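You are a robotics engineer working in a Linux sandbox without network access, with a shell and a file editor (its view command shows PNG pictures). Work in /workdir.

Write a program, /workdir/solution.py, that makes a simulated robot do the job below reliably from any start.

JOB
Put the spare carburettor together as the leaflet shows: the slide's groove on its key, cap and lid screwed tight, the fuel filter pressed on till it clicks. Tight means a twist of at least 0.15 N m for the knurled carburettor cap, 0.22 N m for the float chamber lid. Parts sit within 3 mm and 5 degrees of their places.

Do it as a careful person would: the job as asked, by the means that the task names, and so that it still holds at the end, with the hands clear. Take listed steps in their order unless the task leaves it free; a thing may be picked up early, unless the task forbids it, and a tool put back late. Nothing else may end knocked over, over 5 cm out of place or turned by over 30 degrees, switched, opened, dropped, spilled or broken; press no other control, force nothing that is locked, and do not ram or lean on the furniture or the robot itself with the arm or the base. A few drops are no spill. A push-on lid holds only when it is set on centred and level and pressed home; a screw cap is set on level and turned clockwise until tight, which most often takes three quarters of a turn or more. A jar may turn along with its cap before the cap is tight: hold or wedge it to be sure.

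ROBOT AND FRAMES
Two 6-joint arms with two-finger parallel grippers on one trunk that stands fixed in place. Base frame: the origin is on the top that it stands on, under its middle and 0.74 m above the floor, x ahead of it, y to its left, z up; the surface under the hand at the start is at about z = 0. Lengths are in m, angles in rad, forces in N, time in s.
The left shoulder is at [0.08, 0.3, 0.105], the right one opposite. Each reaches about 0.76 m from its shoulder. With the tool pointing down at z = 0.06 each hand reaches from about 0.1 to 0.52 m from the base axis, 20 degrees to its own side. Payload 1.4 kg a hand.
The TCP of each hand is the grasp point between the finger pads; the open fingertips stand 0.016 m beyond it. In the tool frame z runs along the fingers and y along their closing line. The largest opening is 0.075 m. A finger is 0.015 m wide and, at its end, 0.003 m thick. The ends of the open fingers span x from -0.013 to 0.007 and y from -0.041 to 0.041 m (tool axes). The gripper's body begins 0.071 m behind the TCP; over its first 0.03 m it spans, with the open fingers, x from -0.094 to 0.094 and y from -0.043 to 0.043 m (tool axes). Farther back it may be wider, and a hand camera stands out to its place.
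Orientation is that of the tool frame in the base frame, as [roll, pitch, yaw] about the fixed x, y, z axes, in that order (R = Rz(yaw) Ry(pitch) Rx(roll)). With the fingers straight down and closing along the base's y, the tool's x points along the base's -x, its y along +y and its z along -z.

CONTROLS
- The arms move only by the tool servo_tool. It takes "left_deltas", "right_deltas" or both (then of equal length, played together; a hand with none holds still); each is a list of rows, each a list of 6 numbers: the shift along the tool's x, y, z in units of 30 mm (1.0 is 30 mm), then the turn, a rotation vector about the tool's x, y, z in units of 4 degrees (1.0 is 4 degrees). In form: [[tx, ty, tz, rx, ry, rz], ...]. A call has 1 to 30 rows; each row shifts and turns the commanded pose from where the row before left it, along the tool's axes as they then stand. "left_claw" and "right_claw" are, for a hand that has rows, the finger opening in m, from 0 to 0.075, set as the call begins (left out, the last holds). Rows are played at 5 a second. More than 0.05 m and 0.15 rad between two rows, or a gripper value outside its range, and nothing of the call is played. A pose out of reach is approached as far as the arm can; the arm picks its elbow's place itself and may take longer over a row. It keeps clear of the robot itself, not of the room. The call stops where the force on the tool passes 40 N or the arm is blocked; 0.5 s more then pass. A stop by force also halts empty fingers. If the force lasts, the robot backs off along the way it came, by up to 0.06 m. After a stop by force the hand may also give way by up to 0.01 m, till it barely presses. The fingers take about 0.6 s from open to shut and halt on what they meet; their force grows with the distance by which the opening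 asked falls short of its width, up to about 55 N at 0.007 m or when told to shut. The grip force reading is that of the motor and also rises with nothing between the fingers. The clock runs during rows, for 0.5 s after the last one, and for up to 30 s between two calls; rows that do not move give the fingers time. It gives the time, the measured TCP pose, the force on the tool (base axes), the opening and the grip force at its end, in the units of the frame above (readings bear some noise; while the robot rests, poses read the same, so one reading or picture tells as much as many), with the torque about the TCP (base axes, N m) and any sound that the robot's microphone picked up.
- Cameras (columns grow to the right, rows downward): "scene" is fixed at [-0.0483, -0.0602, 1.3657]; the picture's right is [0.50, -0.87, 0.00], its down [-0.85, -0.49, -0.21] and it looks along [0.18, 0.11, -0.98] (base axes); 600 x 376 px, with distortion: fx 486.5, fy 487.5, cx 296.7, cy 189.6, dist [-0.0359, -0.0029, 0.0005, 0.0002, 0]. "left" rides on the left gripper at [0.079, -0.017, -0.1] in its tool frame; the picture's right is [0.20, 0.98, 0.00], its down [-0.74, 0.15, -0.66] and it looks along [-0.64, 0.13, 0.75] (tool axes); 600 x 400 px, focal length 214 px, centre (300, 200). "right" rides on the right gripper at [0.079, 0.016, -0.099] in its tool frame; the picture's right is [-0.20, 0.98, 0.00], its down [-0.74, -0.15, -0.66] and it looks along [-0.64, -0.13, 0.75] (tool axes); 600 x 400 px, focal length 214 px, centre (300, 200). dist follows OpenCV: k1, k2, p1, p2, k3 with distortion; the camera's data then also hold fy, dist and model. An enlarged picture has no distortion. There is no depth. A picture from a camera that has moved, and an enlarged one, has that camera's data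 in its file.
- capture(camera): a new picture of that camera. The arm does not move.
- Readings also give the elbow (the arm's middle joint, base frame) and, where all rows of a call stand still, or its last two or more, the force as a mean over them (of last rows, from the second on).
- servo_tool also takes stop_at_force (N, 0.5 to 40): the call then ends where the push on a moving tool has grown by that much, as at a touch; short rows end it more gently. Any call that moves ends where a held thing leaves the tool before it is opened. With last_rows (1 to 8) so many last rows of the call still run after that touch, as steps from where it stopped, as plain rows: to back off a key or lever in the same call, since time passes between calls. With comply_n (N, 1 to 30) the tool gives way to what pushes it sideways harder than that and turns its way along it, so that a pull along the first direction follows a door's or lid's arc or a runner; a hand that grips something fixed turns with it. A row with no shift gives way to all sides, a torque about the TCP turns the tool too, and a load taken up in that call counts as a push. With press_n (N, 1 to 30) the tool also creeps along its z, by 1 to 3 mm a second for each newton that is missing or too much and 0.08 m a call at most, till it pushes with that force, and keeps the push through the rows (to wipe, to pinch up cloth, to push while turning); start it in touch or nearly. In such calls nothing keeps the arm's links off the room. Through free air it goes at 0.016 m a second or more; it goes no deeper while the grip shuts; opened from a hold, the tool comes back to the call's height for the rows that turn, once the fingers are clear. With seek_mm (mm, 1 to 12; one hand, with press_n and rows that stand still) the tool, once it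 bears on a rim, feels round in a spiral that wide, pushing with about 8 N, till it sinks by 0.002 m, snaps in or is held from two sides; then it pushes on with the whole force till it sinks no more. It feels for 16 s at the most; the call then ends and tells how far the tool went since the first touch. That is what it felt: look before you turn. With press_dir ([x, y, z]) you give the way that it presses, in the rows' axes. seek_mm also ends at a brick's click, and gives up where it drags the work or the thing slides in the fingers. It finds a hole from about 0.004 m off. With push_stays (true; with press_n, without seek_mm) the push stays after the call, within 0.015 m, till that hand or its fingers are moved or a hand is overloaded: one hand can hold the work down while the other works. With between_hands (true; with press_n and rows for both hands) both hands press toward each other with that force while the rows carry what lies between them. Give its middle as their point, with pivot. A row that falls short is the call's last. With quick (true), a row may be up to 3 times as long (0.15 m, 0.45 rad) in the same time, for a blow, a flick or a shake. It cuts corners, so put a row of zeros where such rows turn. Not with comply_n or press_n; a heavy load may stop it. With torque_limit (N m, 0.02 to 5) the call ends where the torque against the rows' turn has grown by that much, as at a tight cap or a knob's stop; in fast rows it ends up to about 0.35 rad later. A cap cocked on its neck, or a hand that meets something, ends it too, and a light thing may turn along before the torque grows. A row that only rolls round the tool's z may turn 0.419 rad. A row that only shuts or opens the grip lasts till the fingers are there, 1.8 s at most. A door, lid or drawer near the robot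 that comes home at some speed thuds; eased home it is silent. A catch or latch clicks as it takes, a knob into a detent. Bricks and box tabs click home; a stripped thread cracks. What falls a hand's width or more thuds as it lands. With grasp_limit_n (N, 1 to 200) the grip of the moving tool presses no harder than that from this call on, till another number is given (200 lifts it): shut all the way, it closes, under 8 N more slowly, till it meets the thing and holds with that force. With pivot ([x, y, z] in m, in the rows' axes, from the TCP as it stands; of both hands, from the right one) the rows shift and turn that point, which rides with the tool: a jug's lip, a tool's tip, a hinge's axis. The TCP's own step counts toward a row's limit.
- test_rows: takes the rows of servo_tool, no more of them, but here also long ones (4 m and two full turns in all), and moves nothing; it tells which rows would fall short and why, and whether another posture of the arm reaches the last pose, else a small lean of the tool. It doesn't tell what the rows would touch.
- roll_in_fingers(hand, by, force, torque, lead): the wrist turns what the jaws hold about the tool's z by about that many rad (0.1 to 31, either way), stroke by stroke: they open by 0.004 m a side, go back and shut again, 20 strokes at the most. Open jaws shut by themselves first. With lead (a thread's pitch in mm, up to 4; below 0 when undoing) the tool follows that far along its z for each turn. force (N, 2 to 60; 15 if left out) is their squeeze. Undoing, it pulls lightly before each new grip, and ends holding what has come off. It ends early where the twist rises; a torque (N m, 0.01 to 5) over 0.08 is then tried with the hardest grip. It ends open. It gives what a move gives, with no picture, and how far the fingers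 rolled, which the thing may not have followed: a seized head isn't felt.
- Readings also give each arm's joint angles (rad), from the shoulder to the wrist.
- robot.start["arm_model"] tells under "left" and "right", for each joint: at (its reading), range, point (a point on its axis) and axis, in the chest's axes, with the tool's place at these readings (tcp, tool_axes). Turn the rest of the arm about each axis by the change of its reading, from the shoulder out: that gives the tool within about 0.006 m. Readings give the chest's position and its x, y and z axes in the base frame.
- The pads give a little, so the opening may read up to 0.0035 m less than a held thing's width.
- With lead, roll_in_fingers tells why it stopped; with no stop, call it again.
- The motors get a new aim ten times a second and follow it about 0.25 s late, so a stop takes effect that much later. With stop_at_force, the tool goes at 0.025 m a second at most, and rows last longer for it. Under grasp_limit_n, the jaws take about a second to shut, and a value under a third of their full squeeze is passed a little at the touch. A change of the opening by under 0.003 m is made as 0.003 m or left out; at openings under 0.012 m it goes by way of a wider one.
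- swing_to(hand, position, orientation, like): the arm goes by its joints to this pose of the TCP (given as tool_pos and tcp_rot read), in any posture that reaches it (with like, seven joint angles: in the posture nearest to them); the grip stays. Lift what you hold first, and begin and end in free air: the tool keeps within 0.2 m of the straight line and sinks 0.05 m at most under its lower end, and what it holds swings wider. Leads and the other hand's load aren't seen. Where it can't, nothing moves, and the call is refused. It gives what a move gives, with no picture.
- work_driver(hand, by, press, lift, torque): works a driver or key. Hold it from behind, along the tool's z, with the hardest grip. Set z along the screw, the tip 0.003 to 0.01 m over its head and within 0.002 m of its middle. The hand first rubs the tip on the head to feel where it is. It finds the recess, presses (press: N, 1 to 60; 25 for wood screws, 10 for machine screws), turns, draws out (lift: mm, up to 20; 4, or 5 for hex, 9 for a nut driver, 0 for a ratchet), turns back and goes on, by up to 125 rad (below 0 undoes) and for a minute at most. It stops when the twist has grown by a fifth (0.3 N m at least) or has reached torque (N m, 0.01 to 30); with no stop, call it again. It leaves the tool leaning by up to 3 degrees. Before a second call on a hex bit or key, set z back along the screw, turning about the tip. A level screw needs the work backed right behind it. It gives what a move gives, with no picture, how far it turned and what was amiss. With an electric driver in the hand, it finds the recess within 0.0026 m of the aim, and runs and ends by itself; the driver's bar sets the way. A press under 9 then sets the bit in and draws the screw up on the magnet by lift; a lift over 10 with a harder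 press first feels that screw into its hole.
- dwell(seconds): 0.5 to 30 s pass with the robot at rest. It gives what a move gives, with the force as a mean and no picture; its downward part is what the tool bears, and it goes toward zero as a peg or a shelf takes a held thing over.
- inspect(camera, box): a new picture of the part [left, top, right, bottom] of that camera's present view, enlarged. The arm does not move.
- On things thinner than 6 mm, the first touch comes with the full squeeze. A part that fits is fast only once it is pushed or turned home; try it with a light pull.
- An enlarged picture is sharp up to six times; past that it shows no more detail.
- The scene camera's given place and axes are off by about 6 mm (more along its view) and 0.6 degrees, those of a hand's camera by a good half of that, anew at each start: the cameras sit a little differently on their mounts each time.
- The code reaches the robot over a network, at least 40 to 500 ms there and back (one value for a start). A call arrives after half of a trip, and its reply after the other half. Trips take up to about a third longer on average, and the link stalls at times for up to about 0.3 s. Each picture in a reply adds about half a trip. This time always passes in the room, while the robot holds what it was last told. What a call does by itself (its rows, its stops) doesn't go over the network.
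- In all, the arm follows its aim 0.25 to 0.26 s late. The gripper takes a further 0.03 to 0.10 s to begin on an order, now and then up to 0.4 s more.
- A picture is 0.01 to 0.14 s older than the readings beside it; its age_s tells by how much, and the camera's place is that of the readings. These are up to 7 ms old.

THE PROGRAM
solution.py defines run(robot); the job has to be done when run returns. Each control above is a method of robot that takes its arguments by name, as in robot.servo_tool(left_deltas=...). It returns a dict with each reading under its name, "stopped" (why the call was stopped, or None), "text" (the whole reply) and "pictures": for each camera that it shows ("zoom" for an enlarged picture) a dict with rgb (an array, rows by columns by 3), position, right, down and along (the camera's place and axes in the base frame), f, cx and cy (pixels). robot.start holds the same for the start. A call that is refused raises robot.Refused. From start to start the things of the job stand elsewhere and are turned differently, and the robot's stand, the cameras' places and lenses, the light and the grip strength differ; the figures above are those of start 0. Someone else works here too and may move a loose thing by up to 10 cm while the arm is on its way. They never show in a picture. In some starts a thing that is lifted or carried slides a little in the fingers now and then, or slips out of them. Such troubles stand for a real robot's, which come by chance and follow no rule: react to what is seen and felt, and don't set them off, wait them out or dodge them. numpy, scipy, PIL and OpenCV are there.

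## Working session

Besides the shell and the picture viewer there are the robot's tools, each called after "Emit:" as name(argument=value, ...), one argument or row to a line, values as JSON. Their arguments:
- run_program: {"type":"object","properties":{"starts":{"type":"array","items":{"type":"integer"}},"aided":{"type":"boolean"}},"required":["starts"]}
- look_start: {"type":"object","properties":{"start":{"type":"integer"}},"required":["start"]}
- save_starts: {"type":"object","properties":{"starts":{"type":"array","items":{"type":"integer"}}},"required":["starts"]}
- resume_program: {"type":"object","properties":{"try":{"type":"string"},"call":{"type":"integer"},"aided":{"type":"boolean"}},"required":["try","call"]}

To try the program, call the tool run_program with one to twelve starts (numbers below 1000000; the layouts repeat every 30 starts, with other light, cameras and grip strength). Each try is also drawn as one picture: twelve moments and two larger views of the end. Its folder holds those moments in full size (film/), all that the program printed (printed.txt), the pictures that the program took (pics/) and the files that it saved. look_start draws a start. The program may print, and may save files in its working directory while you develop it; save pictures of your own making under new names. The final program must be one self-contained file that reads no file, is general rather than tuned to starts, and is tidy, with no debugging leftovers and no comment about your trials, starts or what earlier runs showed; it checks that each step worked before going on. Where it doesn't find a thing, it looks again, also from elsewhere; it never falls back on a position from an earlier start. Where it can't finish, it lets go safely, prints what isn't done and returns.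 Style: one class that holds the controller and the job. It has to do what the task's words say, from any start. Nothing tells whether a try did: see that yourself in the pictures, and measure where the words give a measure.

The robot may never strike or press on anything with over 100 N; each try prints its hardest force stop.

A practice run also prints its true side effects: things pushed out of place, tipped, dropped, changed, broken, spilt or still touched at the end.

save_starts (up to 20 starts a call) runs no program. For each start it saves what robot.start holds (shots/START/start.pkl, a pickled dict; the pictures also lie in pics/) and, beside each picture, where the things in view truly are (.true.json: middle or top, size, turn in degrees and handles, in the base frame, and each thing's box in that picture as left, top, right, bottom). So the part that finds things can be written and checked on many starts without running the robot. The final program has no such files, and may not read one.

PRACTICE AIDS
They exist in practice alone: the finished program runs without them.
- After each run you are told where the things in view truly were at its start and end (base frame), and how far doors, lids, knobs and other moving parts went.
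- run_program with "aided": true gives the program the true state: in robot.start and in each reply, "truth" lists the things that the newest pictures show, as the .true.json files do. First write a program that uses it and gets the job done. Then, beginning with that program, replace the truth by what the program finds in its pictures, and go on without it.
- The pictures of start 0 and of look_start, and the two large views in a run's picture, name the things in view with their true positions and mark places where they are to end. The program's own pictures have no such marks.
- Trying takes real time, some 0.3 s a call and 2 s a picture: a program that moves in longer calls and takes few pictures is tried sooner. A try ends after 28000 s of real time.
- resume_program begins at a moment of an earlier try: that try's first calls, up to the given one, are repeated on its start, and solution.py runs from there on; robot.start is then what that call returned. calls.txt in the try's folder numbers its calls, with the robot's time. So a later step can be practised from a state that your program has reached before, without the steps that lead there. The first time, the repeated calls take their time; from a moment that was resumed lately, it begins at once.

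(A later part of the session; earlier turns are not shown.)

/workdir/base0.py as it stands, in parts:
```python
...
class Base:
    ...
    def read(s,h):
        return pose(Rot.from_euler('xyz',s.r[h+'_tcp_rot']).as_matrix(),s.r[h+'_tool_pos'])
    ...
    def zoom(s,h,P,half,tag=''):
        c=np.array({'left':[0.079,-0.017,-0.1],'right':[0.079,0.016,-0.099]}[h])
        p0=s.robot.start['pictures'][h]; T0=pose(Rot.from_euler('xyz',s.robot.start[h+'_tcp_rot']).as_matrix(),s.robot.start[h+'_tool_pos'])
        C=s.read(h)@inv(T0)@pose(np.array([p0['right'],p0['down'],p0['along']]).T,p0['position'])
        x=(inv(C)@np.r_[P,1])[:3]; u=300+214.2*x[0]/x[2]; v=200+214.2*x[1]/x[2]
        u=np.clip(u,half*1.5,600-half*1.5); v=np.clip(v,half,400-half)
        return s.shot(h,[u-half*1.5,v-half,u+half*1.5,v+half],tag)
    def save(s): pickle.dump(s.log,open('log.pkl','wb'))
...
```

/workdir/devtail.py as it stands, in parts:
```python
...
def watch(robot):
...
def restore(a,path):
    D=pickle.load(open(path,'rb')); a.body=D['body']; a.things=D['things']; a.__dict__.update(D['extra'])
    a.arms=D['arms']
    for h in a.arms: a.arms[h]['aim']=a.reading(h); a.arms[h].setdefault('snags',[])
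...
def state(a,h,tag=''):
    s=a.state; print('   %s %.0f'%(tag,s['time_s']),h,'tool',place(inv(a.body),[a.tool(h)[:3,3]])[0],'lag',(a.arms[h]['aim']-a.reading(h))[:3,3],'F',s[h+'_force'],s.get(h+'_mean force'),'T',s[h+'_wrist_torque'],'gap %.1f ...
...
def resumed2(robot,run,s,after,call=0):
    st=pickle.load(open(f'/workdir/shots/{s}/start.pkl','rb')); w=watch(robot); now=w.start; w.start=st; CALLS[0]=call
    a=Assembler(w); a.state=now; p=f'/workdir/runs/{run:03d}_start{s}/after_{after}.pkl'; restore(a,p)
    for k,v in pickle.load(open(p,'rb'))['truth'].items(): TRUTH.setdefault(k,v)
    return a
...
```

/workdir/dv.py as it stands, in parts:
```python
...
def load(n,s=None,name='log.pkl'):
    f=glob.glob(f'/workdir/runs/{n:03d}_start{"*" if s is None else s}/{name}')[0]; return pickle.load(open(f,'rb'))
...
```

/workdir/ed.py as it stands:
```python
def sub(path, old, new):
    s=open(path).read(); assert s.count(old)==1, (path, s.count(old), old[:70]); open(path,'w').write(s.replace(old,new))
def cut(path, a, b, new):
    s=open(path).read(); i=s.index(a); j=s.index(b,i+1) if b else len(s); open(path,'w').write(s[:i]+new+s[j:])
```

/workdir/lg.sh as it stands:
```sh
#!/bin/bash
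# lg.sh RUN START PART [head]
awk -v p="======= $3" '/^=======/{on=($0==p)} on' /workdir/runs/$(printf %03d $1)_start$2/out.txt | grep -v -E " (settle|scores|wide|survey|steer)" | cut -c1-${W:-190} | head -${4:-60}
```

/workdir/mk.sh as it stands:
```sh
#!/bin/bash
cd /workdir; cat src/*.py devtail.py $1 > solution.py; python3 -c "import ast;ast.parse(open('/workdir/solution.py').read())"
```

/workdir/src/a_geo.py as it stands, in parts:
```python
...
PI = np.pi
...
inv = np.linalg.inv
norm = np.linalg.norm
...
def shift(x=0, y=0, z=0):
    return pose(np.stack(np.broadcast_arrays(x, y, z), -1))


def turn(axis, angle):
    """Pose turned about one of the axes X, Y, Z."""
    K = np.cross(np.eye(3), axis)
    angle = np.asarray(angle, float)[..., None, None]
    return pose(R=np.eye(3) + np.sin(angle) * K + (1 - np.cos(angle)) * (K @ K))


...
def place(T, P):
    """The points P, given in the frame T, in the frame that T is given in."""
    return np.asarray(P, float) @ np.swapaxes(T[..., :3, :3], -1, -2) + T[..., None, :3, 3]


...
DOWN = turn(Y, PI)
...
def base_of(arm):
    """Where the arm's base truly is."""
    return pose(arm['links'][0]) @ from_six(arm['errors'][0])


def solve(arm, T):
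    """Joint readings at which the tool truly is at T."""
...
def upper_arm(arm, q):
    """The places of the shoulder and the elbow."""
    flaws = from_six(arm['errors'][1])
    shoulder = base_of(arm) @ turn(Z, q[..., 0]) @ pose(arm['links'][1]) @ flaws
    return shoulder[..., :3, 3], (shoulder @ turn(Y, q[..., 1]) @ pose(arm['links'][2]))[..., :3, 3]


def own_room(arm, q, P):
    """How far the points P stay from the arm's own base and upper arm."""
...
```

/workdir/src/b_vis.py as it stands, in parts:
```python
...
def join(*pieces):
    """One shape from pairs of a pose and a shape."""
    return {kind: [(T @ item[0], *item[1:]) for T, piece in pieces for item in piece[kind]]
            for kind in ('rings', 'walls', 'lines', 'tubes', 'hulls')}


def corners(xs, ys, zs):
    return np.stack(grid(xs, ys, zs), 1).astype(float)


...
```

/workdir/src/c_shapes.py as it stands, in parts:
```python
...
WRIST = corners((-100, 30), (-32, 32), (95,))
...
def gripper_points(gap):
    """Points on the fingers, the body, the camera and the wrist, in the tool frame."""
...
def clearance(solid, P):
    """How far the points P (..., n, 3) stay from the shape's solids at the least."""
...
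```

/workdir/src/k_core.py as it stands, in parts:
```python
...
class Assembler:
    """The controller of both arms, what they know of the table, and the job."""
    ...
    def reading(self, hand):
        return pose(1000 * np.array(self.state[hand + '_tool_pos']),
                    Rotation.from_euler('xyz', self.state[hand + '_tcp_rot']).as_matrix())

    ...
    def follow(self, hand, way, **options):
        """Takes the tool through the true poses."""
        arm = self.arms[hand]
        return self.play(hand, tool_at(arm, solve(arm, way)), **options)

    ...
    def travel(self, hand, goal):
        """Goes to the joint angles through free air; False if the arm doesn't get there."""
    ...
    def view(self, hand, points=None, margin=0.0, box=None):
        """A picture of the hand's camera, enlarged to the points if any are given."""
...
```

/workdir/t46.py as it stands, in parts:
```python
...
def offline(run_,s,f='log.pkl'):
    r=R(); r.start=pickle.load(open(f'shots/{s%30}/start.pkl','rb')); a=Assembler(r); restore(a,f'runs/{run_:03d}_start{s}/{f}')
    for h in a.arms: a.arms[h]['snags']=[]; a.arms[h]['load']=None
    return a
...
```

```bash
cd /workdir; cat src/c_shapes.py; ls runs/048_start79 runs/048_start79/film | head -40
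```

```text
# ------------------------------------------------------------------ the gripper

# Cuts through a finger: z, back x, front x, thickness.
FINGER = np.array([[16, -9, 5, 3], [12, -13, 7, 3.5], [0, -22, 7, 5.6], [-12, -30, 7, 7.7],
                   [-38, -46, 7.5, 18.2], [-54, -58, 8, 24.5], [-66, -66, 8, 24.5]])
PADS = np.array([-2, 0, 12.5])
WRIST = corners((-100, 30), (-32, 32), (95,))
ARM_BASE = shape(tubes=[(0, 55, 0, 140)])
POLE = join((shift(-60), shape(tubes=[(0, 45, 0, 1200)])))


def finger_points(cuts, gap, side, across=2):
    return np.array([(x, side * (gap / 2 + y), z) for z, back, front, thick in cuts
                     for x in np.linspace(back, front, across) for y in (0, thick)])


def gripper_cover(gap):
    """What the gripper hides from its camera."""
    hulls = [finger_points(cuts, gap, side) for side in (1, -1) for cuts in (FINGER[:4], FINGER[3:])]
    return shape(hulls=hulls + [corners((-95, 10), (-58, 58), (-62, -92))])


def finger_edges(gap):
    lines = []
    for side in (1, -1):
        a, b, c, d, e = ((x, side * (gap / 2 + y), z) for x, y, z in (
            (5.2, 1.2, 16), (5.2, 2.4, 16), (5.5, 2.97, 14.4), (5.78, 7.62, -12.1), (6.32, 23.83, -52.1)))
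        lines += [(a, b)] * 4 + chain([c, d, e])
    return shape(lines=lines)


def gripper_points(gap):
    """Points on the fingers, the body, the camera and the wrist, in the tool frame."""
    levels = (16, 12, 7, 0, -7, -14, -24, -38, -52)
    cuts = np.stack([np.interp(-np.array(levels), -FINGER[:, 0], column) for column in FINGER.T], 1)
    motors = [ring(r, z, 10) - 44 * X for r, z in ((32, -130), (62, -150), (66, -200))]
    return np.vstack([finger_points(cuts, gap, 1, 4), finger_points(cuts, gap, -1, 4),
                      corners(np.linspace(-95, 10, 5), np.linspace(-48, 48, 5), (-62,)),
                      corners((-95, 10), (-48, 0, 48), (-92,)),
                      corners((45, 72, 102), (-33, 0, 33), (-92, -130))] + motors)


def clearance(solid, P):
    """How far the points P (..., n, 3) stay from the shape's solids at the least."""
    room = np.full(P.shape[:-2], 100.0)
    P = P.astype(np.float32)
    for T, inner, outer, bottom, top in solid['tubes']:
        Q = (P - np.float32(T[:3, 3])) @ np.float32(T[:3, :3])
        r = np.hypot(Q[..., 0], Q[..., 1])
        out = np.maximum(r - outer, inner - r) if inner else r - outer
        room = np.minimum(room, np.maximum(out, np.maximum(bottom - Q[..., 2], Q[..., 2] - top)).min(-1))
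    for T, planes in solid['hulls']:
        planes = np.float32(planes @ inv(T))
        out = planes[:, :3] @ P.reshape(-1, 3).T + planes[:, 3:]
        room = np.minimum(room, out.max(0).reshape(P.shape[:-1]).min(-1))
    return room


# ------------------------------------------------------------------ the things of the job

TOWER, CHAMBER = shift(0, 30), shift(0, -32)
PLATE = np.array([(-61, -81.5, 9), (61, -81.5, 9), (61, 81.5, 9), (-61, 81.5, 9)])
LABEL = np.array([(x, y, 13) for x, y in ((-57.6, -42.1), (-44.2, -42.1), (-44.2, 42.1), (-57.6, 42.1))])
BODY = join(
    (shift(), shape(lines=chain(LABEL[[0, 1, 2, 3, 0]]),
                    hulls=[corners((27, 35), (9, 52), (12, 84)), corners((-6, 5), (-14, 18), (42, 54)),
                           corners((-60, 60), (-80, 80), (0, 12))])),
    (TOWER, shape(rings=[(13.95, 92.05, -1), (10.27, 91.22, 0)], walls=[(14.19, 74, 14.19, 88)],
                  tubes=[(10.27, 14.19, 34, 92.05)])),
    (CHAMBER, shape(rings=[(20.52, 70.36, -1), (18.44, 69.3, 0), (25.57, 61.8, 0), (21.52, 29.56, 1)],
                    walls=[(21.52, 36, 21.52, 59), (1.3, 44, 1.3, 64)],
                    tubes=[(18.44, 21.52, 29.56, 69.3), (18.44, 20.5, 64, 70.3), (18.44, 25.57, 59.7, 61.8)])),
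    (shift(0, 30, 60.53) @ turn(Y, PI / 2),
     shape(rings=[(14.76, -35.8, 0), (14.76, -28.85, 0)],
           walls=[(11.47, -26, 11.47, -14), (12.07, 14, 12.07, 27), (14.76, -34, 14.76, -29)],
           tubes=[(0, 11.47, -30, -11), (0, 12.07, 11, 30), (0, 14.76, -35.8, -28.85)])))
PLATE_RIM = dict(shape(lines=chain(PLATE[[0, 1, 2, 3, 0]])), tubes=BODY['tubes'])
LEAFLET = shape(hulls=[np.vstack([corners((-6, 200), (-216, 216), (0,)), corners((140, 200), (-216, 216), (270,))])])


# ------------------------------------------------------------------ colours

def hues(view):
    """Logs of red over green and of blue over green, with the grey of the table taken as white."""
    logs = np.log(cv2.GaussianBlur(view['rgb'], (0, 0), 0.8) + 0.03)
    tint = logs[..., ::2] - logs[..., 1:2]
    greyish = tint[np.abs(tint).max(-1) < 0.22]
    tint = tint - (np.median(greyish, 0) if len(greyish) > 1000 else 0)
    return tint[..., 0], tint[..., 1]


def patches(mask, least):
    """The pixels of each patch of the mask that has at least that many, the largest first."""
    _, labels, stats, _ = cv2.connectedComponentsWithStats(mask.astype(np.uint8))
    order = 1 + np.argsort(-stats[1:, 4])
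    return [np.argwhere(labels == k)[:, ::-1].astype(float) for k in order if stats[k, 4] >= least]


def mask_view(view, pixels):
    """The view with nothing in it but the filled outline of these pixels."""
    mask = cv2.fillConvexPoly(np.zeros_like(view['rgb']), cv2.convexHull(np.int32(pixels)), (1, 1, 1))
    return dict(view, soft=cv2.GaussianBlur(mask, (0, 0), 1.5))


def plate_pixels(view, near):
    """Pixels of the blue base plate, if it shows within 170 mm of that place."""
    red, blue = hues(view)
    blueness = cv2.GaussianBlur(blue - red, (0, 0), 1.5)
    if np.count_nonzero(blueness > 0.2) < 2000:
        return None
    found = patches(blueness > np.median(blueness[blueness > 0.2]) / 2, 150)
    middles = np.array([np.median(ground(view, pixels, 12), 0) for pixels in found])
    main = np.flatnonzero(norm(middles[:, :2] - near[:2], axis=1) < 170)
    if len(main) == 0 or len(found[main[0]]) < 2000:
        return None
    return np.vstack([pixels for pixels, middle in zip(found, middles)
                      if norm(middle - middles[main[0]]) < 105 and len(pixels) > len(found[main[0]]) / 50])
runs/048_start79:
after_prepare.pkl
calls.txt
film
film.png
log.pkl
out.txt
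pics
printed.txt
solution.py

runs/048_start79/film:
00_0s.png
01_48s.png
02_93s.png
03_120s.png
04_192s.png
05_270s.png
06_428s.png
07_646s.png
08_1014s.png
09_1222s.png
10_1434s.png
11_1664s.png
```

```bash
cd /workdir; cat sh.py; cat t46.py; sed -n 135,142p runs/048_start79/calls.txt | cut -c1-400; python3 sh.py 48 79 'lying slide' 2:4
```

```text
from dv import *
n=int(sys.argv[1]); s=None if len(sys.argv)<3 or sys.argv[2]=='-' else int(sys.argv[2]); L=load(n,s)['log']
sel=sys.argv[3] if len(sys.argv)>3 else ':'
if sel[0] in '-:0123456789[': L=eval('L[%s]'%sel) if ':' in sel else [L[i] for i in eval(sel+',')]
else: L=[e for e in L if any(k in e['tag'] for k in sel.split(','))]
if len(sys.argv)>4: L=eval('L[%s]'%sys.argv[4])
cols=min(len(L),4 if len(L)>6 else 3); show(L,cols=cols,scale=.62 if cols==4 else .8,r=.8); print(len(L))
import sys,time
exec(open('/workdir/solution.py').read())
class R: Refused=ValueError
def offline(run_,s,f='log.pkl'):
    r=R(); r.start=pickle.load(open(f'shots/{s%30}/start.pkl','rb')); a=Assembler(r); restore(a,f'runs/{run_:03d}_start{s}/{f}')
    for h in a.arms: a.arms[h]['snags']=[]; a.arms[h]['load']=None
    return a
if __name__=='__main__':
  for run_,s in ((32,30),(32,44),(29,0)):
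    a=offline(run_,s); T=a.things['spring'][0]; print(s,a.fitted,T[:3,3],T[:3,2],[base_of(a.arms[h])[:2,3] for h in a.arms],a.body[:2,3])
    t=time.time(); p=a.plan('spring'); print(time.time()-t)
    for TT in (levelled(T),levelled(reversed_of('spring',T))):
        tb=a.grasp_table('spring',TT); print('pick leans',{int(LEANS[k]/DEG):round(tb[:,:,k].max(),1) for k in range(72) if tb[:,:,k].max()>-np.inf})
    tb=a.grasp_table('spring'); print('seat leans',{int(LEANS[k]/DEG):round(tb[:,:,k].max(),1) for k in range(72) if tb[:,:,k].max()>-np.inf})
135 417.0 s servo_tool
136 418.4 s servo_tool
137 418.7 s inspect
138 420.6 s servo_tool
139 422.2 s servo_tool
140 428.4 s servo_tool
141 435.3 s servo_tool
142 437.3 s servo_tool
2
```

View /workdir/runs/048_start79/film.png

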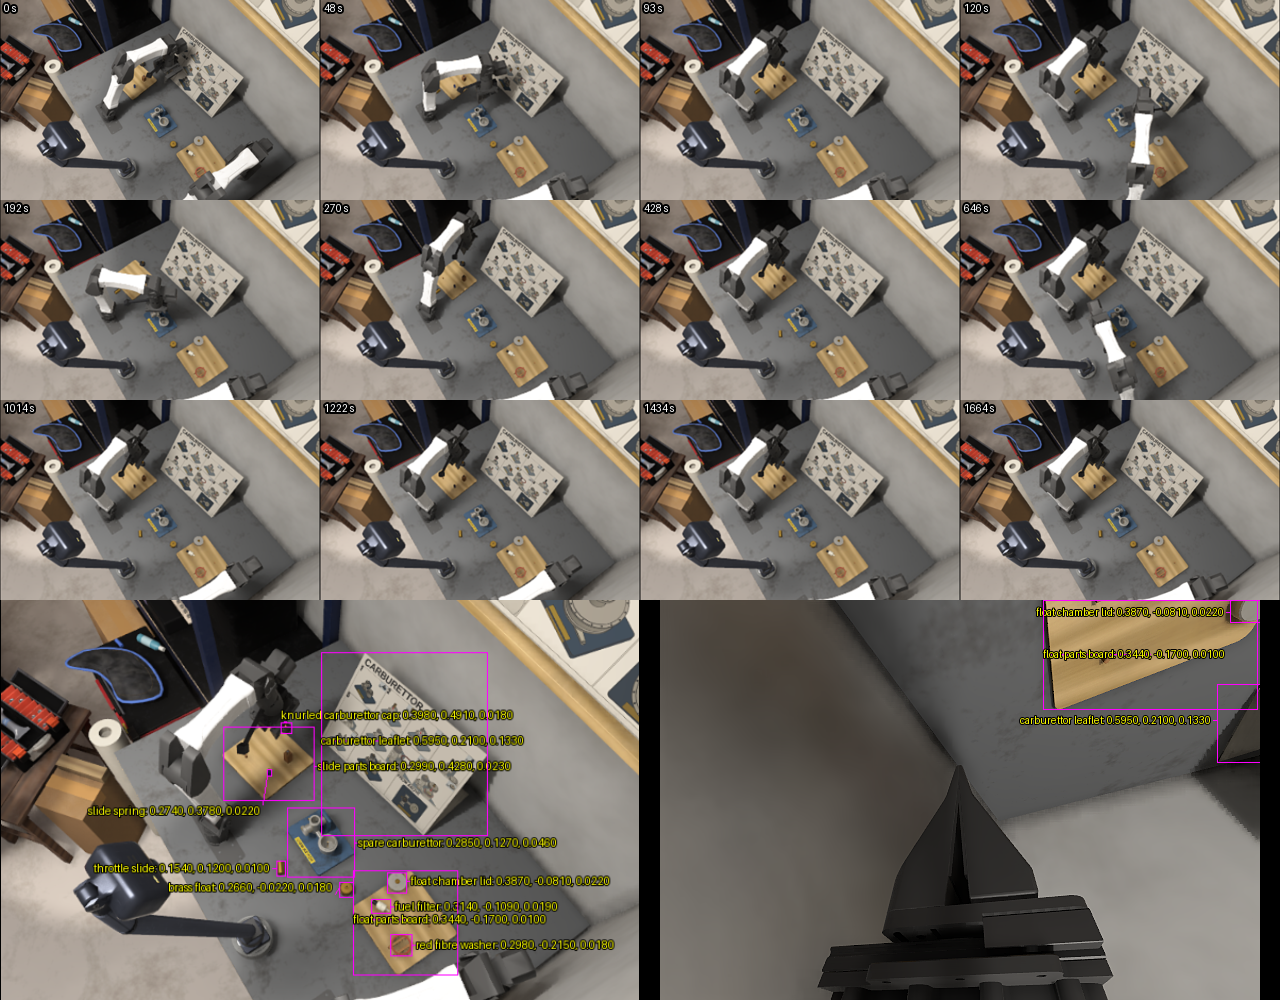

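```bash
cd /workdir; cat src/a_geo.py | sed -n 95,210p; grep -n "stopped in row" runs/048_start79/out.txt | head -2 | cut -c1-700; cat > t50.py <<'E'
from t46 import *
a=offline(48,79); D=pickle.load(open('runs/048_start79/log.pkl','rb'))
L=[e for e in D['log'] if e['tag']=='lying slide']
arm=a.arms['left']
for e in L[2:6]:
    tool=e['tools']['left']; q=solve(arm,tool); print(tool[:3,3],tool[:3,2],q)
e=L[3]; tool=e['tools']['left']@shift(z=14); q=solve(arm,tool); print('goal',tool[:3,3],q,arm['limits'].T)
P=place(tool,gripper_points(28)); print('lowest',P[:,2].min(), 'own',own_room(arm,q,P), base_of(arm)[:3,3])
for k,it in a.things.items(): print(k,clearance(join(it),P[None]))
print(upper_arm(arm,q))
print(place(tool @ inv(arm['tip']) @ turn(X, -q[..., 5]) @ turn(Z, -q[..., 4]), WRIST))
print(P[-30:])
E
python3 t50.py
```

```text
# Expected size of the errors of an arm: a small pose before each joint and behind the
# last one, then the parts of each joint's error that go with the sine and the cosine.
ERROR_SIZE = np.array([[20, 20, 1.5, .012, .012, .04]]
                      + [[.25, .25, .25, *(.0012 + .03 * axis)] for axis in JOINT_AXES[1:]]
                      + [[.6, .6, .6, .003, .003, .003]] + [[.002] * 6] * 2)


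def build_arm(model, chest):
    """Link lengths and joint limits from the robot's own description."""
    joints = [0, 1, 3, 4, 5, 6]
    P = 1000 * (np.array(model['point'])[joints] + chest)
    axes = np.array(model['axis'])[joints]
    tool = from_six(to_six(pose(1000 * (np.array(model['tcp']) + chest),
                                np.array(model['tool_axes']).T)))
    wrist = P[5] + axes[5] * ((P[4] - P[5]) @ axes[5])
    links = [np.r_[P[0, :2], P[1, 2]], norm((P[1] - P[0])[:2]) * X]
    links += [norm(a - b) * X for a, b in ((P[2], P[1]), (P[3], P[2]), (wrist, P[3]))] + [0 * X]
    tip = pose(TOOL_AXES @ tool[:3, :3].T @ (tool[:3, 3] - wrist), TOOL_AXES)
    arm = dict(links=np.array(links), tip=tip, errors=np.zeros(ERROR_SIZE.shape))
    q = angles_of(arm, tool)
    moved = to_six(tool_at(arm, q + 0.01 * np.eye(6)) @ inv(tool_at(arm, q)))[:, 3:]
    signs = np.sign((moved * axes).sum(1))[:, None]
    play = np.array(model['range'])[joints] - np.array(model['at'])[joints, None]
    arm['limits'] = np.sort(q[:, None] + signs * play)
    return arm


def tool_at(arm, q, errors=None):
    """Tool pose at the joint angles q: as read, or with the errors as it truly is."""
    T = np.eye(4)
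    if errors is not None:
        q = q + errors[..., 7, :] * np.sin(q) + errors[..., 8, :] * np.cos(q)
        flaws = from_six(errors[..., :7, :])
    for k, axis in enumerate(JOINT_AXES):
        T = T @ pose(arm['links'][k])
        if errors is not None:
            T = T @ flaws[..., k, :, :]
        T = T @ turn(axis, q[..., k])
    return T @ arm['tip'] if errors is None else T @ flaws[..., 6, :, :] @ arm['tip']


def angles_of(arm, T):
    """Joint angles at which the tool reads T; a pose too far off gives a straight elbow."""
    base, (offset, upper, fore, drop) = arm['links'][0], arm['links'][1:5, 0]
    wrist = T @ inv(arm['tip'])
    w = wrist[..., :3, 3] - base
    swing = np.arctan2(w[..., 1], w[..., 0])
    R = (turn(Z, -swing) @ wrist)[..., :3, :3]
    pitch = wrap(np.arctan2(-R[..., 2, 0], R[..., 0, 0]) - 1) + 1
    out = np.hypot(w[..., 0], w[..., 1]) - offset - drop * np.cos(pitch)
    down = -w[..., 2] - drop * np.sin(pitch)
    elbow = np.arccos(np.clip((out ** 2 + down ** 2 - upper ** 2 - fore ** 2)
                              / (2 * upper * fore), -1, 1))
    lift = np.arctan2(down, out) - np.arctan2(fore * np.sin(elbow), upper + fore * np.cos(elbow))
    return np.stack([swing, lift, elbow, pitch - lift - elbow,
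                     np.arcsin(np.clip(R[..., 1, 0], -1, 1)),
                     np.arctan2(-R[..., 1, 2], R[..., 1, 1])], -1)


def base_of(arm):
    """Where the arm's base truly is."""
    return pose(arm['links'][0]) @ from_six(arm['errors'][0])


def solve(arm, T):
    """Joint readings at which the tool truly is at T."""
    back = pose(arm['links'][0]) @ inv(base_of(arm))
    want = angles_of(arm, back @ T)
    q = want
    for _ in range(3):
        q = q + wrap(want - angles_of(arm, back @ tool_at(arm, q, arm['errors'])))
    return q


def upper_arm(arm, q):
    """The places of the shoulder and the elbow."""
    flaws = from_six(arm['errors'][1])
    shoulder = base_of(arm) @ turn(Z, q[..., 0]) @ pose(arm['links'][1]) @ flaws
    return shoulder[..., :3, 3], (shoulder @ turn(Y, q[..., 1]) @ pose(arm['links'][2]))[..., :3, 3]


def own_room(arm, q, P):
    """How far the points P stay from the arm's own base and upper arm."""
    shoulder, elbow = (joint[..., None, :] for joint in upper_arm(arm, q))
    rooms = []
    for link, radius in ((elbow - shoulder, 38), (-shoulder * Z, 50)):
        along = np.clip(((P - shoulder) * link).sum(-1) / (link * link).sum(-1), 0, 1)
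        rooms.append(norm(P - shoulder - along[..., None] * link, axis=-1).min(-1) - radius)
    return np.minimum(*rooms)


def joint_room(arm, q):
    return np.minimum(q - arm['limits'][:, 0], arm['limits'][:, 1] - q).min(-1)


def fit_errors(arm, sightings):
    """The arm's errors that best explain where the camera was seen to be.

    A sighting holds the joint angles, the seen thing's pose in the tool frame, its pose in
    the world, and the expected error of the six numbers.
    """
    q, seen, known, spread = (np.array(part) for part in zip(*sightings))
    x = (arm['errors'] / ERROR_SIZE).ravel()
    probes = np.r_[np.zeros((1, x.size)), 0.01 * np.eye(x.size)]
    for _ in range(4):
        errors = (x + probes).reshape(-1, 1, *ERROR_SIZE.shape) * ERROR_SIZE
        miss = to_six(inv(known) @ tool_at(arm, q, errors) @ seen) / spread
        weight = (1 + (miss[0] ** 2).mean(1, keepdims=True) / 4) ** -0.5
        miss = (miss * weight).reshape(len(probes), -1)
        A = (miss[1:] - miss[0]) / 0.01
        x = x - np.linalg.solve(A @ A.T + np.eye(x.size), A @ miss[0] + x)
    return x.reshape(ERROR_SIZE.shape) * ERROR_SIZE
62:   ! servo_tool stopped in row 3 (left hand): the force on the tool passed its limit at 67 N (the readings are from after the stop); the commanded pose is now the measured one []
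68:   ! servo_tool stopped in row 3 (left hand): the force on the tool passed its limit at 40 N (the readings are from after the stop); the commanded pose is now the measured one []
[179.8  156.07  52.18] [-0.31 -0.56 -0.77] [-0.11 -1.68  2.29  1.24 -0.64 -1.06]
[172.   143.05  32.53] [-0.33 -0.57 -0.76] [-0.19 -1.64  2.36  1.09 -0.67 -1.15]
[182.22 155.88  53.1 ] [-0.31 -0.53 -0.79] [-0.14 -1.69  2.27  1.25 -0.6  -1.09]
[171.82 142.45  32.71] [-0.32 -0.56 -0.76] [-0.2  -1.65  2.36  1.09 -0.66 -1.16]
goal [167.44 135.14  21.91] [-0.24 -1.62  2.4   1.   -0.68 -1.22] [[-3.02 -3.11 -0.21 -1.3  -1.54 -2.06]
 [ 2.58  0.49  2.81  1.78  1.54  2.06]]
lowest 3.8596491401556676 own 37.282800110077076 [ 74.8  305.38 103.88]
leaflet [100.]
body [8.44]
walls [100.]
left board [52.79]
left stands [75.22]
right board [100.]
right stands [100.]
needle [100.]
washer [100.]
lid [100.]
filter [100.]
float [100.]
cap [100.]
spring [69.39]
slide [3.77]
(array([ 93.97, 299.84, 104.1 ]), array([ 78.56, 301.94, 367.7 ]))
[[342.12 199.   194.98]
 [357.68 261.08 194.93]
 [313.3  206.13  68.41]
 [328.85 268.21  68.37]]
[[206.19 222.44 111.68]
 [196.65 238.04 104.15]
 [198.38 253.48  91.91]
 [210.73 262.85  79.63]
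 [228.97 262.59  72.01]
 [246.15 252.79  71.95]
 [255.69 237.19  79.48]
 [253.96 221.75  91.72]
 [241.62 212.37 104.  ]
 [223.37 212.64 111.62]
 [193.97 219.52 145.48]
 [175.47 249.74 130.89]
 [178.83 279.65 107.17]
 [202.75 297.81  83.38]
 [238.1  297.3   68.6 ]
 [271.38 278.31  68.49]
 [289.87 248.09  83.08]
 [286.52 218.18 106.8 ]
 [262.6  200.01 130.59]
 [227.25 200.52 145.36]
 [207.72 245.87 185.88]
 [188.04 278.04 170.35]
 [191.61 309.88 145.1 ]
 [217.07 329.22 119.77]
 [254.7  328.68 104.04]
 [290.13 308.46 103.92]
 [309.82 276.28 119.45]
 [306.25 244.45 144.7 ]
 [280.78 225.11 170.03]
 [243.15 225.65 185.75]]
```

```bash
cd /workdir; cat x14.py; cat > x20.py <<'E'
def run(robot):
    a=resumed2(robot,48,79%30,'prepare') if False else None
    st=pickle.load(open('/workdir/shots/19/start.pkl','rb')); w=watch(robot); now=w.start; w.start=st
    a=Assembler(w); a.state=now; restore(a,'/workdir/runs/048_start79/log.pkl')
    for h in a.arms: a.arms[h]['aim']=a.reading(h)
    state(a,'left'); print(a.tool('left'))
    T=a.tool('left')
    for k in range(10):
        ok=a.follow('left',T@shift(z=1.6*(k+1)),wait=2); state(a,'left',str(k))
        if not ok or norm(a.state['left_force'])>25: break
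    p=robot.inspect(camera='scene',box=[200,150,380,270])
    a.robot.capture(camera='left')
    q=a.arms['right']
    for way in (0,):
        tool=shift(215,-10,110)@turn(Z,PI/2-.3)@turn(Y,-.25)@DOWN
        print(a.travel('right',solve(q,tool))); a.view('right',box=(150,0,450,200))
E
./mk.sh x20.py
```

```text
def run(robot):
    s=S; st=pickle.load(open(f'/workdir/shots/{s}/start.pkl','rb')); w=watch(robot); now=w.start; w.start=st
    a=Assembler(w); a.state=now; restore(a,f'/workdir/runs/029_start{s}/after_prepare.pkl')
    for h in a.HANDS: a.arms[h]['aim']=a.reading(h)
    for n in FITTED: a.things.pop(n); a.fitted.append(n)
    a.set_body(a.body); a.things.pop(NAME); a.active=HAND; a.last_seen[NAME]=a.tool(HAND)[:3,3]; BUDGET[0]=450
    def f():
        try: a.fit(NAME)
        except Trouble as e: print('TROUBLE',e)
        tell(a,NAME); a.clear_away()
    guarded(a,f,3)
```

Emit:
resume_program(
  try="048_start79",
  call=137,
  aided=true,
)

```text
start 79: the program ran to its end; ended at 439 s after 12 calls; force stops 0; side effects: cb body is still touched; picture: runs/049_start79/film.png
truly, at the start (base frame, m): spare carburettor middle [0.285, 0.127, 0.046], turned -90.0 degrees; jet needle middle [0.346, 0.391, 0.033], turned -81.0 degrees; slide spring middle [0.274, 0.378, 0.022], turned 98.0 degrees; brass float middle [0.266, -0.022, 0.018], turned 94.0 degrees; red fibre washer middle [0.298, -0.215, 0.018], turned -91.0 degrees; knurled carburettor cap middle [0.398, 0.491, 0.018], turned -112.0 degrees; float chamber lid middle [0.387, -0.081, 0.022], turned 139.0 degrees; fuel filter middle [0.314, -0.109, 0.019], turned 83.0 degrees; float parts board middle [0.344, -0.17, 0.01], turned -91.0 degrees; slide parts board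 middle [0.299, 0.428, 0.023], turned -81.0 degrees; carburettor leaflet middle [0.595, 0.21, 0.133], turned -81.0 degrees
truly, at the end (base frame, m): spare carburettor middle [0.285, 0.127, 0.046], turned -90.0 degrees; throttle slide middle [0.154, 0.12, 0.01], turned 153.0 degrees; brass float middle [0.266, -0.022, 0.018], turned 94.0 degrees; red fibre washer middle [0.298, -0.215, 0.018], turned -91.0 degrees; knurled carburettor cap middle [0.398, 0.491, 0.018], turned -112.0 degrees; float chamber lid middle [0.387, -0.081, 0.022], turned 139.0 degrees; fuel filter middle [0.314, -0.109, 0.019], turned 83.0 degrees; float parts board middle [0.344, -0.17, 0.01], turned -91.0 degrees; slide parts board middle [0.299, 0.428, 0.023], turned -81.0 degrees; carburettor leaflet middle [0.595, 0.21, 0.133], turned -81.0 degrees
    419 left tool [-120.26   18.25   32.63] lag [0. 0. 0.] F [2.4, 0.4, -0.2] None T [0.06, -0.01, 0.01] gap 36.0 0.1 []
[[ -0.37  -0.87  -0.33 172.19]
 [ -0.66   0.5   -0.56 142.94]
 [  0.65   0.    -0.76  32.63]
 [  0.     0.     0.     1.  ]]
   0 420 left tool [-120.27   17.76   31.43] lag [-0.47 -0.44 -0.  ] F [1.1, 0.8, 1.4] [-0.28, 0.96, 1.37] T [0.07, 0.06, 0.0] gap 36.0 0.1 []
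   1 422 left tool [-121.29   16.48   29.9 ] lag [ 0.05 -0.09  0.3 ] F [0.0, 1.1, 0.3] [-0.24, 1.37, 0.54] T [-0.02, -0.03, -0.01] gap 36.0 0.1 []
   2 423 left tool [-121.1   15.7   29.1] lag [-0.62 -0.24 -0.11] F [-0.1, 1.1, 1.2] [0.19, 0.82, 1.55] T [0.04, 0.01, -0.05] gap 36.0 0.1 []
   3 425 left tool [-122.21   14.91   27.58] lag [ 0.01 -0.38  0.19] F [2.0, 1.0, 0.5] [1.25, 1.33, 0.2] T [0.06, 0.02, -0.06] gap 36.0 0.1 []
   4 426 left tool [-122.41   14.72   27.08] lag [-0.27 -1.13 -0.51] F [2.9, 4.4, 5.7] [2.47, 4.21, 6.45] T [0.52, -0.57, 0.27] gap 35.7 0.0 []
   5 427 left tool [-122.31   14.33   26.48] lag [-0.84 -1.67 -1.11] F [2.1, 9.9, 14.7] [1.89, 9.95, 13.96] T [1.04, -1.28, 0.71] gap 35.7 0.0 []
   6 429 left tool [-122.61   14.24   25.97] lag [-1.01 -2.52 -1.81] F [1.0, 11.6, 19.9] [1.47, 12.38, 20.13] T [1.41, -1.75, 0.94] gap 35.3 0.0 []
   7 430 left tool [-122.83   13.84   24.15] lag [-1.29 -3.07 -1.21] F [1.2, 14.8, 22.0] [1.56, 15.14, 21.26] T [1.58, -1.9, 1.1] gap 35.3 0.0 []
True
```

```bash
cd /workdir; ls runs/049_start79/pics | grep png; python3 -c "
from PIL import Image
import glob
fs=sorted(glob.glob('runs/049_start79/pics/*zoom.png'))[-2:]
ims=[Image.open(f) for f in fs]; W=sum(i.width for i in ims); o=Image.new('RGB',(W,max(i.height for i in ims)))
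x=0
for i in ims: o.paste(i,(x,0)); x+=i.width
o.save('v/a.png'); print(fs,o.size)"
```

```text
171_zoom.png
181_zoom.png
182_left.png
184_zoom.png
['runs/049_start79/pics/181_zoom.png', 'runs/049_start79/pics/184_zoom.png'] (1200, 400)
```

View /workdir/v/a.png

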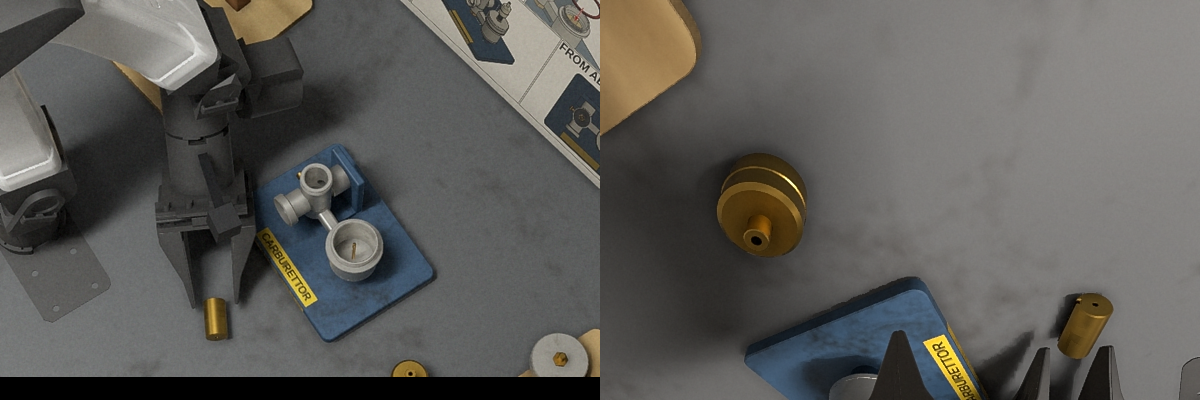

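```bash
cd /workdir; cp -r src old/src_ctx11; python3 - <<'E'
from ed import *
sub('src/c_shapes.py',"""                      corners(np.linspace(-95, 10, 5), np.linspace(-48, 48, 5), (-62,)),
                      corners((-95, 10), (-48, 0, 48), (-92,)),""","""                      corners(np.linspace(-95, 10, 13), (-48, 48), (-62,)),
                      corners((-95, 10), np.linspace(-40, 40, 11), (-62,)),
                      corners((-69, -42, -16), (-24, 0, 24), (-62,)),
                      corners((-95, 10), (-48, 0, 48), (-77, -92)),""")
sub('src/c_shapes.py',"corners((-60, 60), (-80, 80), (0, 12))])),","corners((-61, 61), (-81.5, 81.5), (0, 12))])),")
E
W=170 ./lg.sh 48 60 washer 90
```

```text
======= washer
 1275 #806 spot 0.75 washer [ 301.69 -252.18   18.  ] 0.34
 1275 #806 plan washer right [0. 0.] 1 0.13 0.31 None
 1286 #809 lying washer 0.73 [ 0.77  3.19 -1.07  0.56  0.13 -0.74]
 1290 #813 lying washer 0.73 [-0.27 -0.25  0.63 -0.23  0.09  0.4 ]
 1298 #817 grip 50.20 14.90
 1301 #819 held washer 0.65 [ 0.25  0.09 -0.03] [ 0.45 -0.11  0.54] 50.20 14.90
 1301 #819 seat ease 0.56 66
 1308 #821 body 0.53 [ 0.19 -1.11 -0.07 -0.06 -0.16 -0.1 ]
 1308 #822 held washer 0.68 [-0.14 -0.45 -0.04] [-0.16 -0.05  0.31] 50.20 15.10
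 1313 #826 body 0.54 [ 0.2  -0.93 -0.1  -0.02 -0.09 -0.27]
 1313 #827 held washer 0.67 [ 0.01 -0.02 -0.  ] [-0.03 -0.    0.04] 50.20 14.50
 1325 #837 sunk [-0.24  0.06  0.31 -0.2   0.18  0.44  1.67  2.34]
 1325 #838 held washer 0.82 [1.03 0.18 0.04] [-0.21 -0.12 -0.41] 50.20 14.30
 1325 #838 inserted 2.75 66 False False
 1331 #842 body 0.54 [-0.31 -0.52 -0.77 -0.03 -0.08 -0.16]
 1331 #843 site washer 0.82 [ 0.82  0.36  5.37  3.69 11.41 89.98]
 1331 #843 plan washer left [260. -10.] 2 -0.44 -0.19 None
 1354 #848 lying washer 0.84 [-0.44 -0.09 -0.32  0.49  0.15 -0.14]
 1358 #852 lying washer 0.83 [ 0.39  0.43  0.1   0.24  0.09 -0.05]
 1366 #856 grip 49.60 12.90
 1368 #858 held washer 0.62 [-0.93  0.88  1.09] [-0.44  0.06 -0.4 ] 49.50 11.60
 1368 #858 seat ease 0.40 68
 1374 #860 body 0.54 [-0.74  0.03 -0.11  0.04 -0.04 -0.09]
 1374 #861 held washer 0.60 [-0.15 -0.93  0.03] [-0.27  0.03  0.16] 49.50 12.10
 1379 #865 body 0.54 [-0.99 -0.04 -0.19  0.04 -0.02 -0.06]
 1379 #866 held washer 0.59 [ 0.14  1.12 -0.06] [ 0.18 -0.02  0.06] 49.50 12.00
 1390 #875 sunk [0.69 1.18 1.87 1.86 1.56 0.84 2.23]
 1390 #876 held washer 0.76 [ 0.08 -0.24 -0.01] [-0.1   0.    0.26] 49.50 12.50
 1390 #876 inserted 1.99 68 False False
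 1397 #880 body 0.59 [-0.06  1.09 -0.12 -0.05 -0.04 -0.11]
 1397 #881 site washer 0.69 [ -0.8    0.06   4.88 -18.3   -1.59 177.97]
 1397 #881 plan washer left [180.   0.] 2 -0.06 -0.13 None
 1411 #884 lying washer 0.83 [-0.6  -0.89 -0.19  1.2  -1.9  -1.86]
 1415 #888 lying washer 0.85 [ 0.12 -0.15  0.32  0.33  0.2  -0.53]
 1423 #892 grip 49.00 7.30
   ! servo_tool stopped in row 10 (left hand): the held thing left the tool; the commanded pose is now the measured one []
 1426 #893 LOST washer 32.50 0.00
 1717 #1002 spot 0.52 washer [300.69 -38.17  15.  ] 15.37
 1730 #1005 spot 0.00 None [300.6  -22.87   7.97] False
 1735 #1008 spot 0.52 washer [348.71  90.1   15.  ] 3.72
 1748 #1011 spot 0.00 None [323.96  82.36  14.08] False
 1755 #1016 spot 0.34 washer [292.18 -33.47  15.  ] 20.18
 1801 #1033 spot 0.43 washer [352.06  -9.96  15.  ] 9.58
 1884 #1068 spot 0.18 washer [326.95 -34.79  15.  ] 25.31
 1925 #1083 spot 0.38 washer [373.21   5.55  15.  ] 8.71
 2011 #1116 spot 0.29 washer [270.62 -52.22  15.  ] 6.65
 2022 #1121 spot 0.37 washer [305.29 -79.64  15.  ] 4.76
TROUBLE the washer is not to be seen
```

```bash
cd /workdir; W=130 ./lg.sh 48 60 spring 400 | grep -v "held\|body" | head -90
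```

```text
======= spring
  404 #205 spot 0.77839214 spring [391.1  203.45   5.29] 90.13
  404 #205 plan spring left [180.  90.] 2 -2.79 0.19 (array([426.5 , 151.26,   5.71]), array([-0.5 , -0.87,  0.  ]))
  433 #208 lying spring 0.8847796 [-0.04 -0.35 -1.24 -0.46 -0.06  0.  ]
  438 #212 lying spring 0.89015996 [ 0.   -0.31 -0.01  0.19 -0.03 -0.  ]
  445 #216 grip 10.00 55.10
  468 #229 spot 0.793438 spring [420.   139.89   8.14] 90.06
  468 #229 plan spring left [  0. -65.] 2 -2.47 -0.80 None
  478 #232 lying spring 0.82097375 [-0.02  1.9  -0.85 -0.63 -0.04 -0.  ]
  483 #236 lying spring 0.809215 [ 0.02  0.26  0.03 -0.07 -0.03  0.  ]
  490 #240 grip 9.90 55.30
  492 #242 seat ease -0.62 78.00
  522 #263 blocked 5.97 [ 1.43 -0.49  3.24] [ 1.23 -0.03  0.  ] [-0.69 -0.06  0.49  0.64  0.1  -0.32  0.26  0.71  1.65  3.24]
  522 #263 inserted 9.22 78.00 False False
  541 #282 blocked 7.54 [0.65 0.5  3.03] [1.04 0.16 0.  ] [-0.04  0.6   0.26  0.73  0.08  0.72  1.89  2.06  3.03]
  541 #282 inserted 10.56 78.00 False False
  558 #299 blocked 10.65 [ 1.42 -1.    2.18] [-0.52 -1.2   0.  ] [-0.65 -0.81 -1.67 -0.76 -0.13  1.16  2.18]
  558 #299 inserted 12.84 78.00 False False
  574 #316 blocked 9.09 [ 1.23 -0.6   3.64] [ 0.3  -0.61  0.  ] [-0.02  0.53  0.11  0.95  1.01  1.13  2.72  3.64]
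  574 #316 inserted 12.74 78.00 False False
  598 #337 blocked 5.43 [ 0.68 -1.07  1.95] [ 0.15 -0.9   0.  ] [-0.37 -0.61 -1.27 -0.92 -1.76 -1.3  -2.11 -1.67 -0.76  0.53  1.95
  598 #337 inserted 7.39 78.00 False False
  619 #358 blocked 5.43 [ 0.15 -0.56  3.02] [ 0.13 -1.26  0.  ] [-0.45 -1.07 -0.57 -0.82 -0.79 -0.74 -0.49  0.24  0.24  1.45  3.02
  619 #358 inserted 8.45 78.00 False False
  632 #371 blocked 14.17 [ 0.26 -0.86  3.19] [0.96 0.02 0.  ] [-0.64  0.27  0.63  1.69  3.19]
  632 #371 inserted 17.36 78.00 False False
  649 #388 blocked 9.79 [0.72 0.22 3.13] [ 0.7  -0.62  0.  ] [-0.45 -0.17 -1.1  -0.29  0.63  0.98  1.68  3.13]
  649 #388 inserted 12.93 78.00 False False
  663 #403 blocked 14.17 [ 1.29 -1.34  3.1 ] [ 0.66 -1.43  0.  ] [-0.85 -0.96  0.48  1.74  3.1 ]
  663 #403 inserted 17.27 78.00 False False
  678 #418 blocked 14.16 [0.67 0.07 4.31] [ 1.18 -0.14  0.  ] [0.34 0.98 1.75 3.02 4.31]
  678 #418 inserted 18.47 78.00 False False
  696 #433 blocked 14.28 [ 1.46 -1.22  2.04] [-1.14 -1.62  0.  ] [-1.42 -0.89 -0.43  0.76  2.04]
  696 #433 inserted 16.31 78.00 False False
  698 #434 seat ease -1.07 80.50
  714 #448 blocked 11.66 [ 1.24 -0.28  4.33] [ 0.29 -1.64  0.  ] [0.59 1.69 1.7  3.07 4.33]
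  714 #448 inserted 15.99 80.50 False False
  733 #463 blocked 11.77 [ 0.86 -0.27  2.79] [ 0.08 -1.65  0.  ] [-0.8  -0.22  0.1   1.36  2.79]
  733 #463 inserted 14.56 80.50 False False
  749 #478 blocked 11.66 [ 0.8  -0.35  4.92] [-1.22 -0.85  0.  ] [0.6  0.46 2.1  3.48 4.92]
  749 #478 inserted 16.58 80.50 False False
  765 #492 blocked 11.66 [ 1.35 -0.22  5.55] [ 1.51 -0.01  0.  ] [0.07 1.22 2.81 4.13 5.55]
  765 #492 inserted 17.21 80.50 False False
  780 #507 blocked 11.66 [ 0.94 -0.82  5.29] [ 1.26 -0.26  0.  ] [1.05 0.98 2.48 3.76 5.29]
  780 #507 inserted 16.95 80.50 False False
  798 #522 blocked 11.66 [ 0.18 -0.8   5.25] [ 2.09 -1.58  0.  ] [0.05 1.27 2.92 4.04 5.25]
  798 #522 inserted 16.91 80.50 False False
  815 #537 blocked 11.66 [ 0.45 -2.32  4.84] [ 0.51 -2.5   0.  ] [1.28 1.1  2.15 3.46 4.84]
  815 #537 inserted 16.50 80.50 False False
  830 #552 blocked 11.68 [ 1.16 -0.22  3.38] [ 0.72 -0.76  0.  ] [-0.35 -0.85  0.66  2.07  3.38]
  830 #552 inserted 15.05 80.50 False False
  838 #560 NO LONGER
  868 #572 spot 0.7991435 spring [418.09 140.41   5.38] 90.02
  868 #572 plan spring left [  0. -65.] 2 -2.28 -0.61 None
  878 #575 lying spring 0.82247394 [ 0.    2.6  -1.02 -0.33 -0.02  0.  ]
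  882 #579 lying spring 0.8108953 [ 0.    0.12  0.09  0.17 -0.04 -0.  ]
  889 #583 grip 9.90 54.90
  892 #585 seat ease -0.66 78.00
  921 #605 blocked 7.50 [ 1.04 -0.37  2.18] [ 0.88 -0.92  0.  ] [ 0.21  0.68 -0.04 -0.08 -0.32 -0.93 -0.08  1.03  2.18]
  921 #605 inserted 9.68 78.00 False False
  947 #632 sunk [ 0.16  0.26  0.04 -0.09 -0.04 -0.34 -0.26 -0.49 -0.08  0.99  0.96  1.    0.13  0.04  0.64  0.86 -0.31  0.12  0.34
  947 #632 inserted 0.34 78.00 False False
  959 #638 site spring 0.89626 [-0.35 -0.23  4.    2.15 -0.32 -0.  ]
   TRUE spring [ 0. 30. 79.] yaw -156.0 tilt 180 [0.066, 0.092] {}
CHECKPOINT spring 638
```

```bash
cd /workdir; cat > t51.py <<'E'
import glob,re,sys
name=sys.argv[1]
for f in sorted(glob.glob('runs/0[34]*_start*/out.txt')):
    t=open(f).read()
    if '======= '+name not in t: continue
    t=t.split('======= '+name)[1].split('=======')[0]
    o=[]
    for l in t.split('\n'):
        w=l.split()
        if len(w)<3: continue
        if w[2]=='sunk': v=[float(x) for x in re.findall(r'-?\d+\.\d*',l.split('sunk')[1])]; import numpy as np; o.append('S%.1f'%(v[-1]-np.median(v)))
        if w[2]=='blocked': o.append('B')
        if w[2]=='inserted': o.append('h%s/%s%s'%(w[3],w[4][:2],'c' if w[-1]=='True' else ''))
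        if w[2]=='site': v=[float(x) for x in re.findall(r'-?\d+\.\d*',l.split('[')[1])]; o.append('[z%.1f t%.0f]'%(v[2],np.hypot(v[3],v[4])))
        if w[2]=='LOST': o.append('LOST')
    print(f[5:16].replace('_start','/').strip('/'),' '.join(o[:14]))
E
python3 t51.py washer
```

```text
032/33 S0.1 h0.41/66 [z0.4 t2]
032/37 
032/38 S0.3 h1.52/66 [z-0.0 t1]
032/40 S-0.3 h0.54/66 [z0.3 t0]
032/43 S-0.0 h-0.69/66 [z-0.6 t5]
032/46 S0.0 h0.70/66 [z-0.2 t0]
032/47 S0.5 h1.66/66 [z0.4 t0]
032/48 
043/1 LOST [z-0.6 t26] S-0.0 h-0.25/66 [z1.9 t15] S0.1 h-0.64/66 [z-0.0 t1]
043/11 LOST [z-1.4 t7]
043/12 LOST [z-2.1 t16] S0.0 h1.00/66 [z-0.3 t0]
043/16 LOST [z-0.9 t17] S-0.2 h-2.57/66c [z0.2 t12]
043/4 LOST [z-1.1 t6]
043/6 LOST [z-0.1 t0]
048/60 S2.1 h2.75/66 [z5.4 t12] S0.7 h1.99/68 [z4.9 t18] LOST
048/61 S0.4 h0.13/66 [z-0.2 t0]
048/62 S0.7 h1.62/66 [z-0.7 t1]
048/63 S0.1 h0.90/66 [z0.9 t2]
048/65 S-0.2 h0.98/66 [z-0.1 t0]
048/67 S-0.4 h0.04/66 [z-0.9 t0]
048/68 S0.5 h-0.42/66 [z1.1 t2]
048/69 S0.4 h2.32/66c [z3.9 t15] S0.6 h1.68/66 [z0.1 t1]
048/72 S0.1 h0.84/66 [z0.2 t1]
048/73 S-0.1 h1.67/66c [z-0.0 t1]
048/74 S-0.6 h0.78/66c [z-0.5 t0]
```

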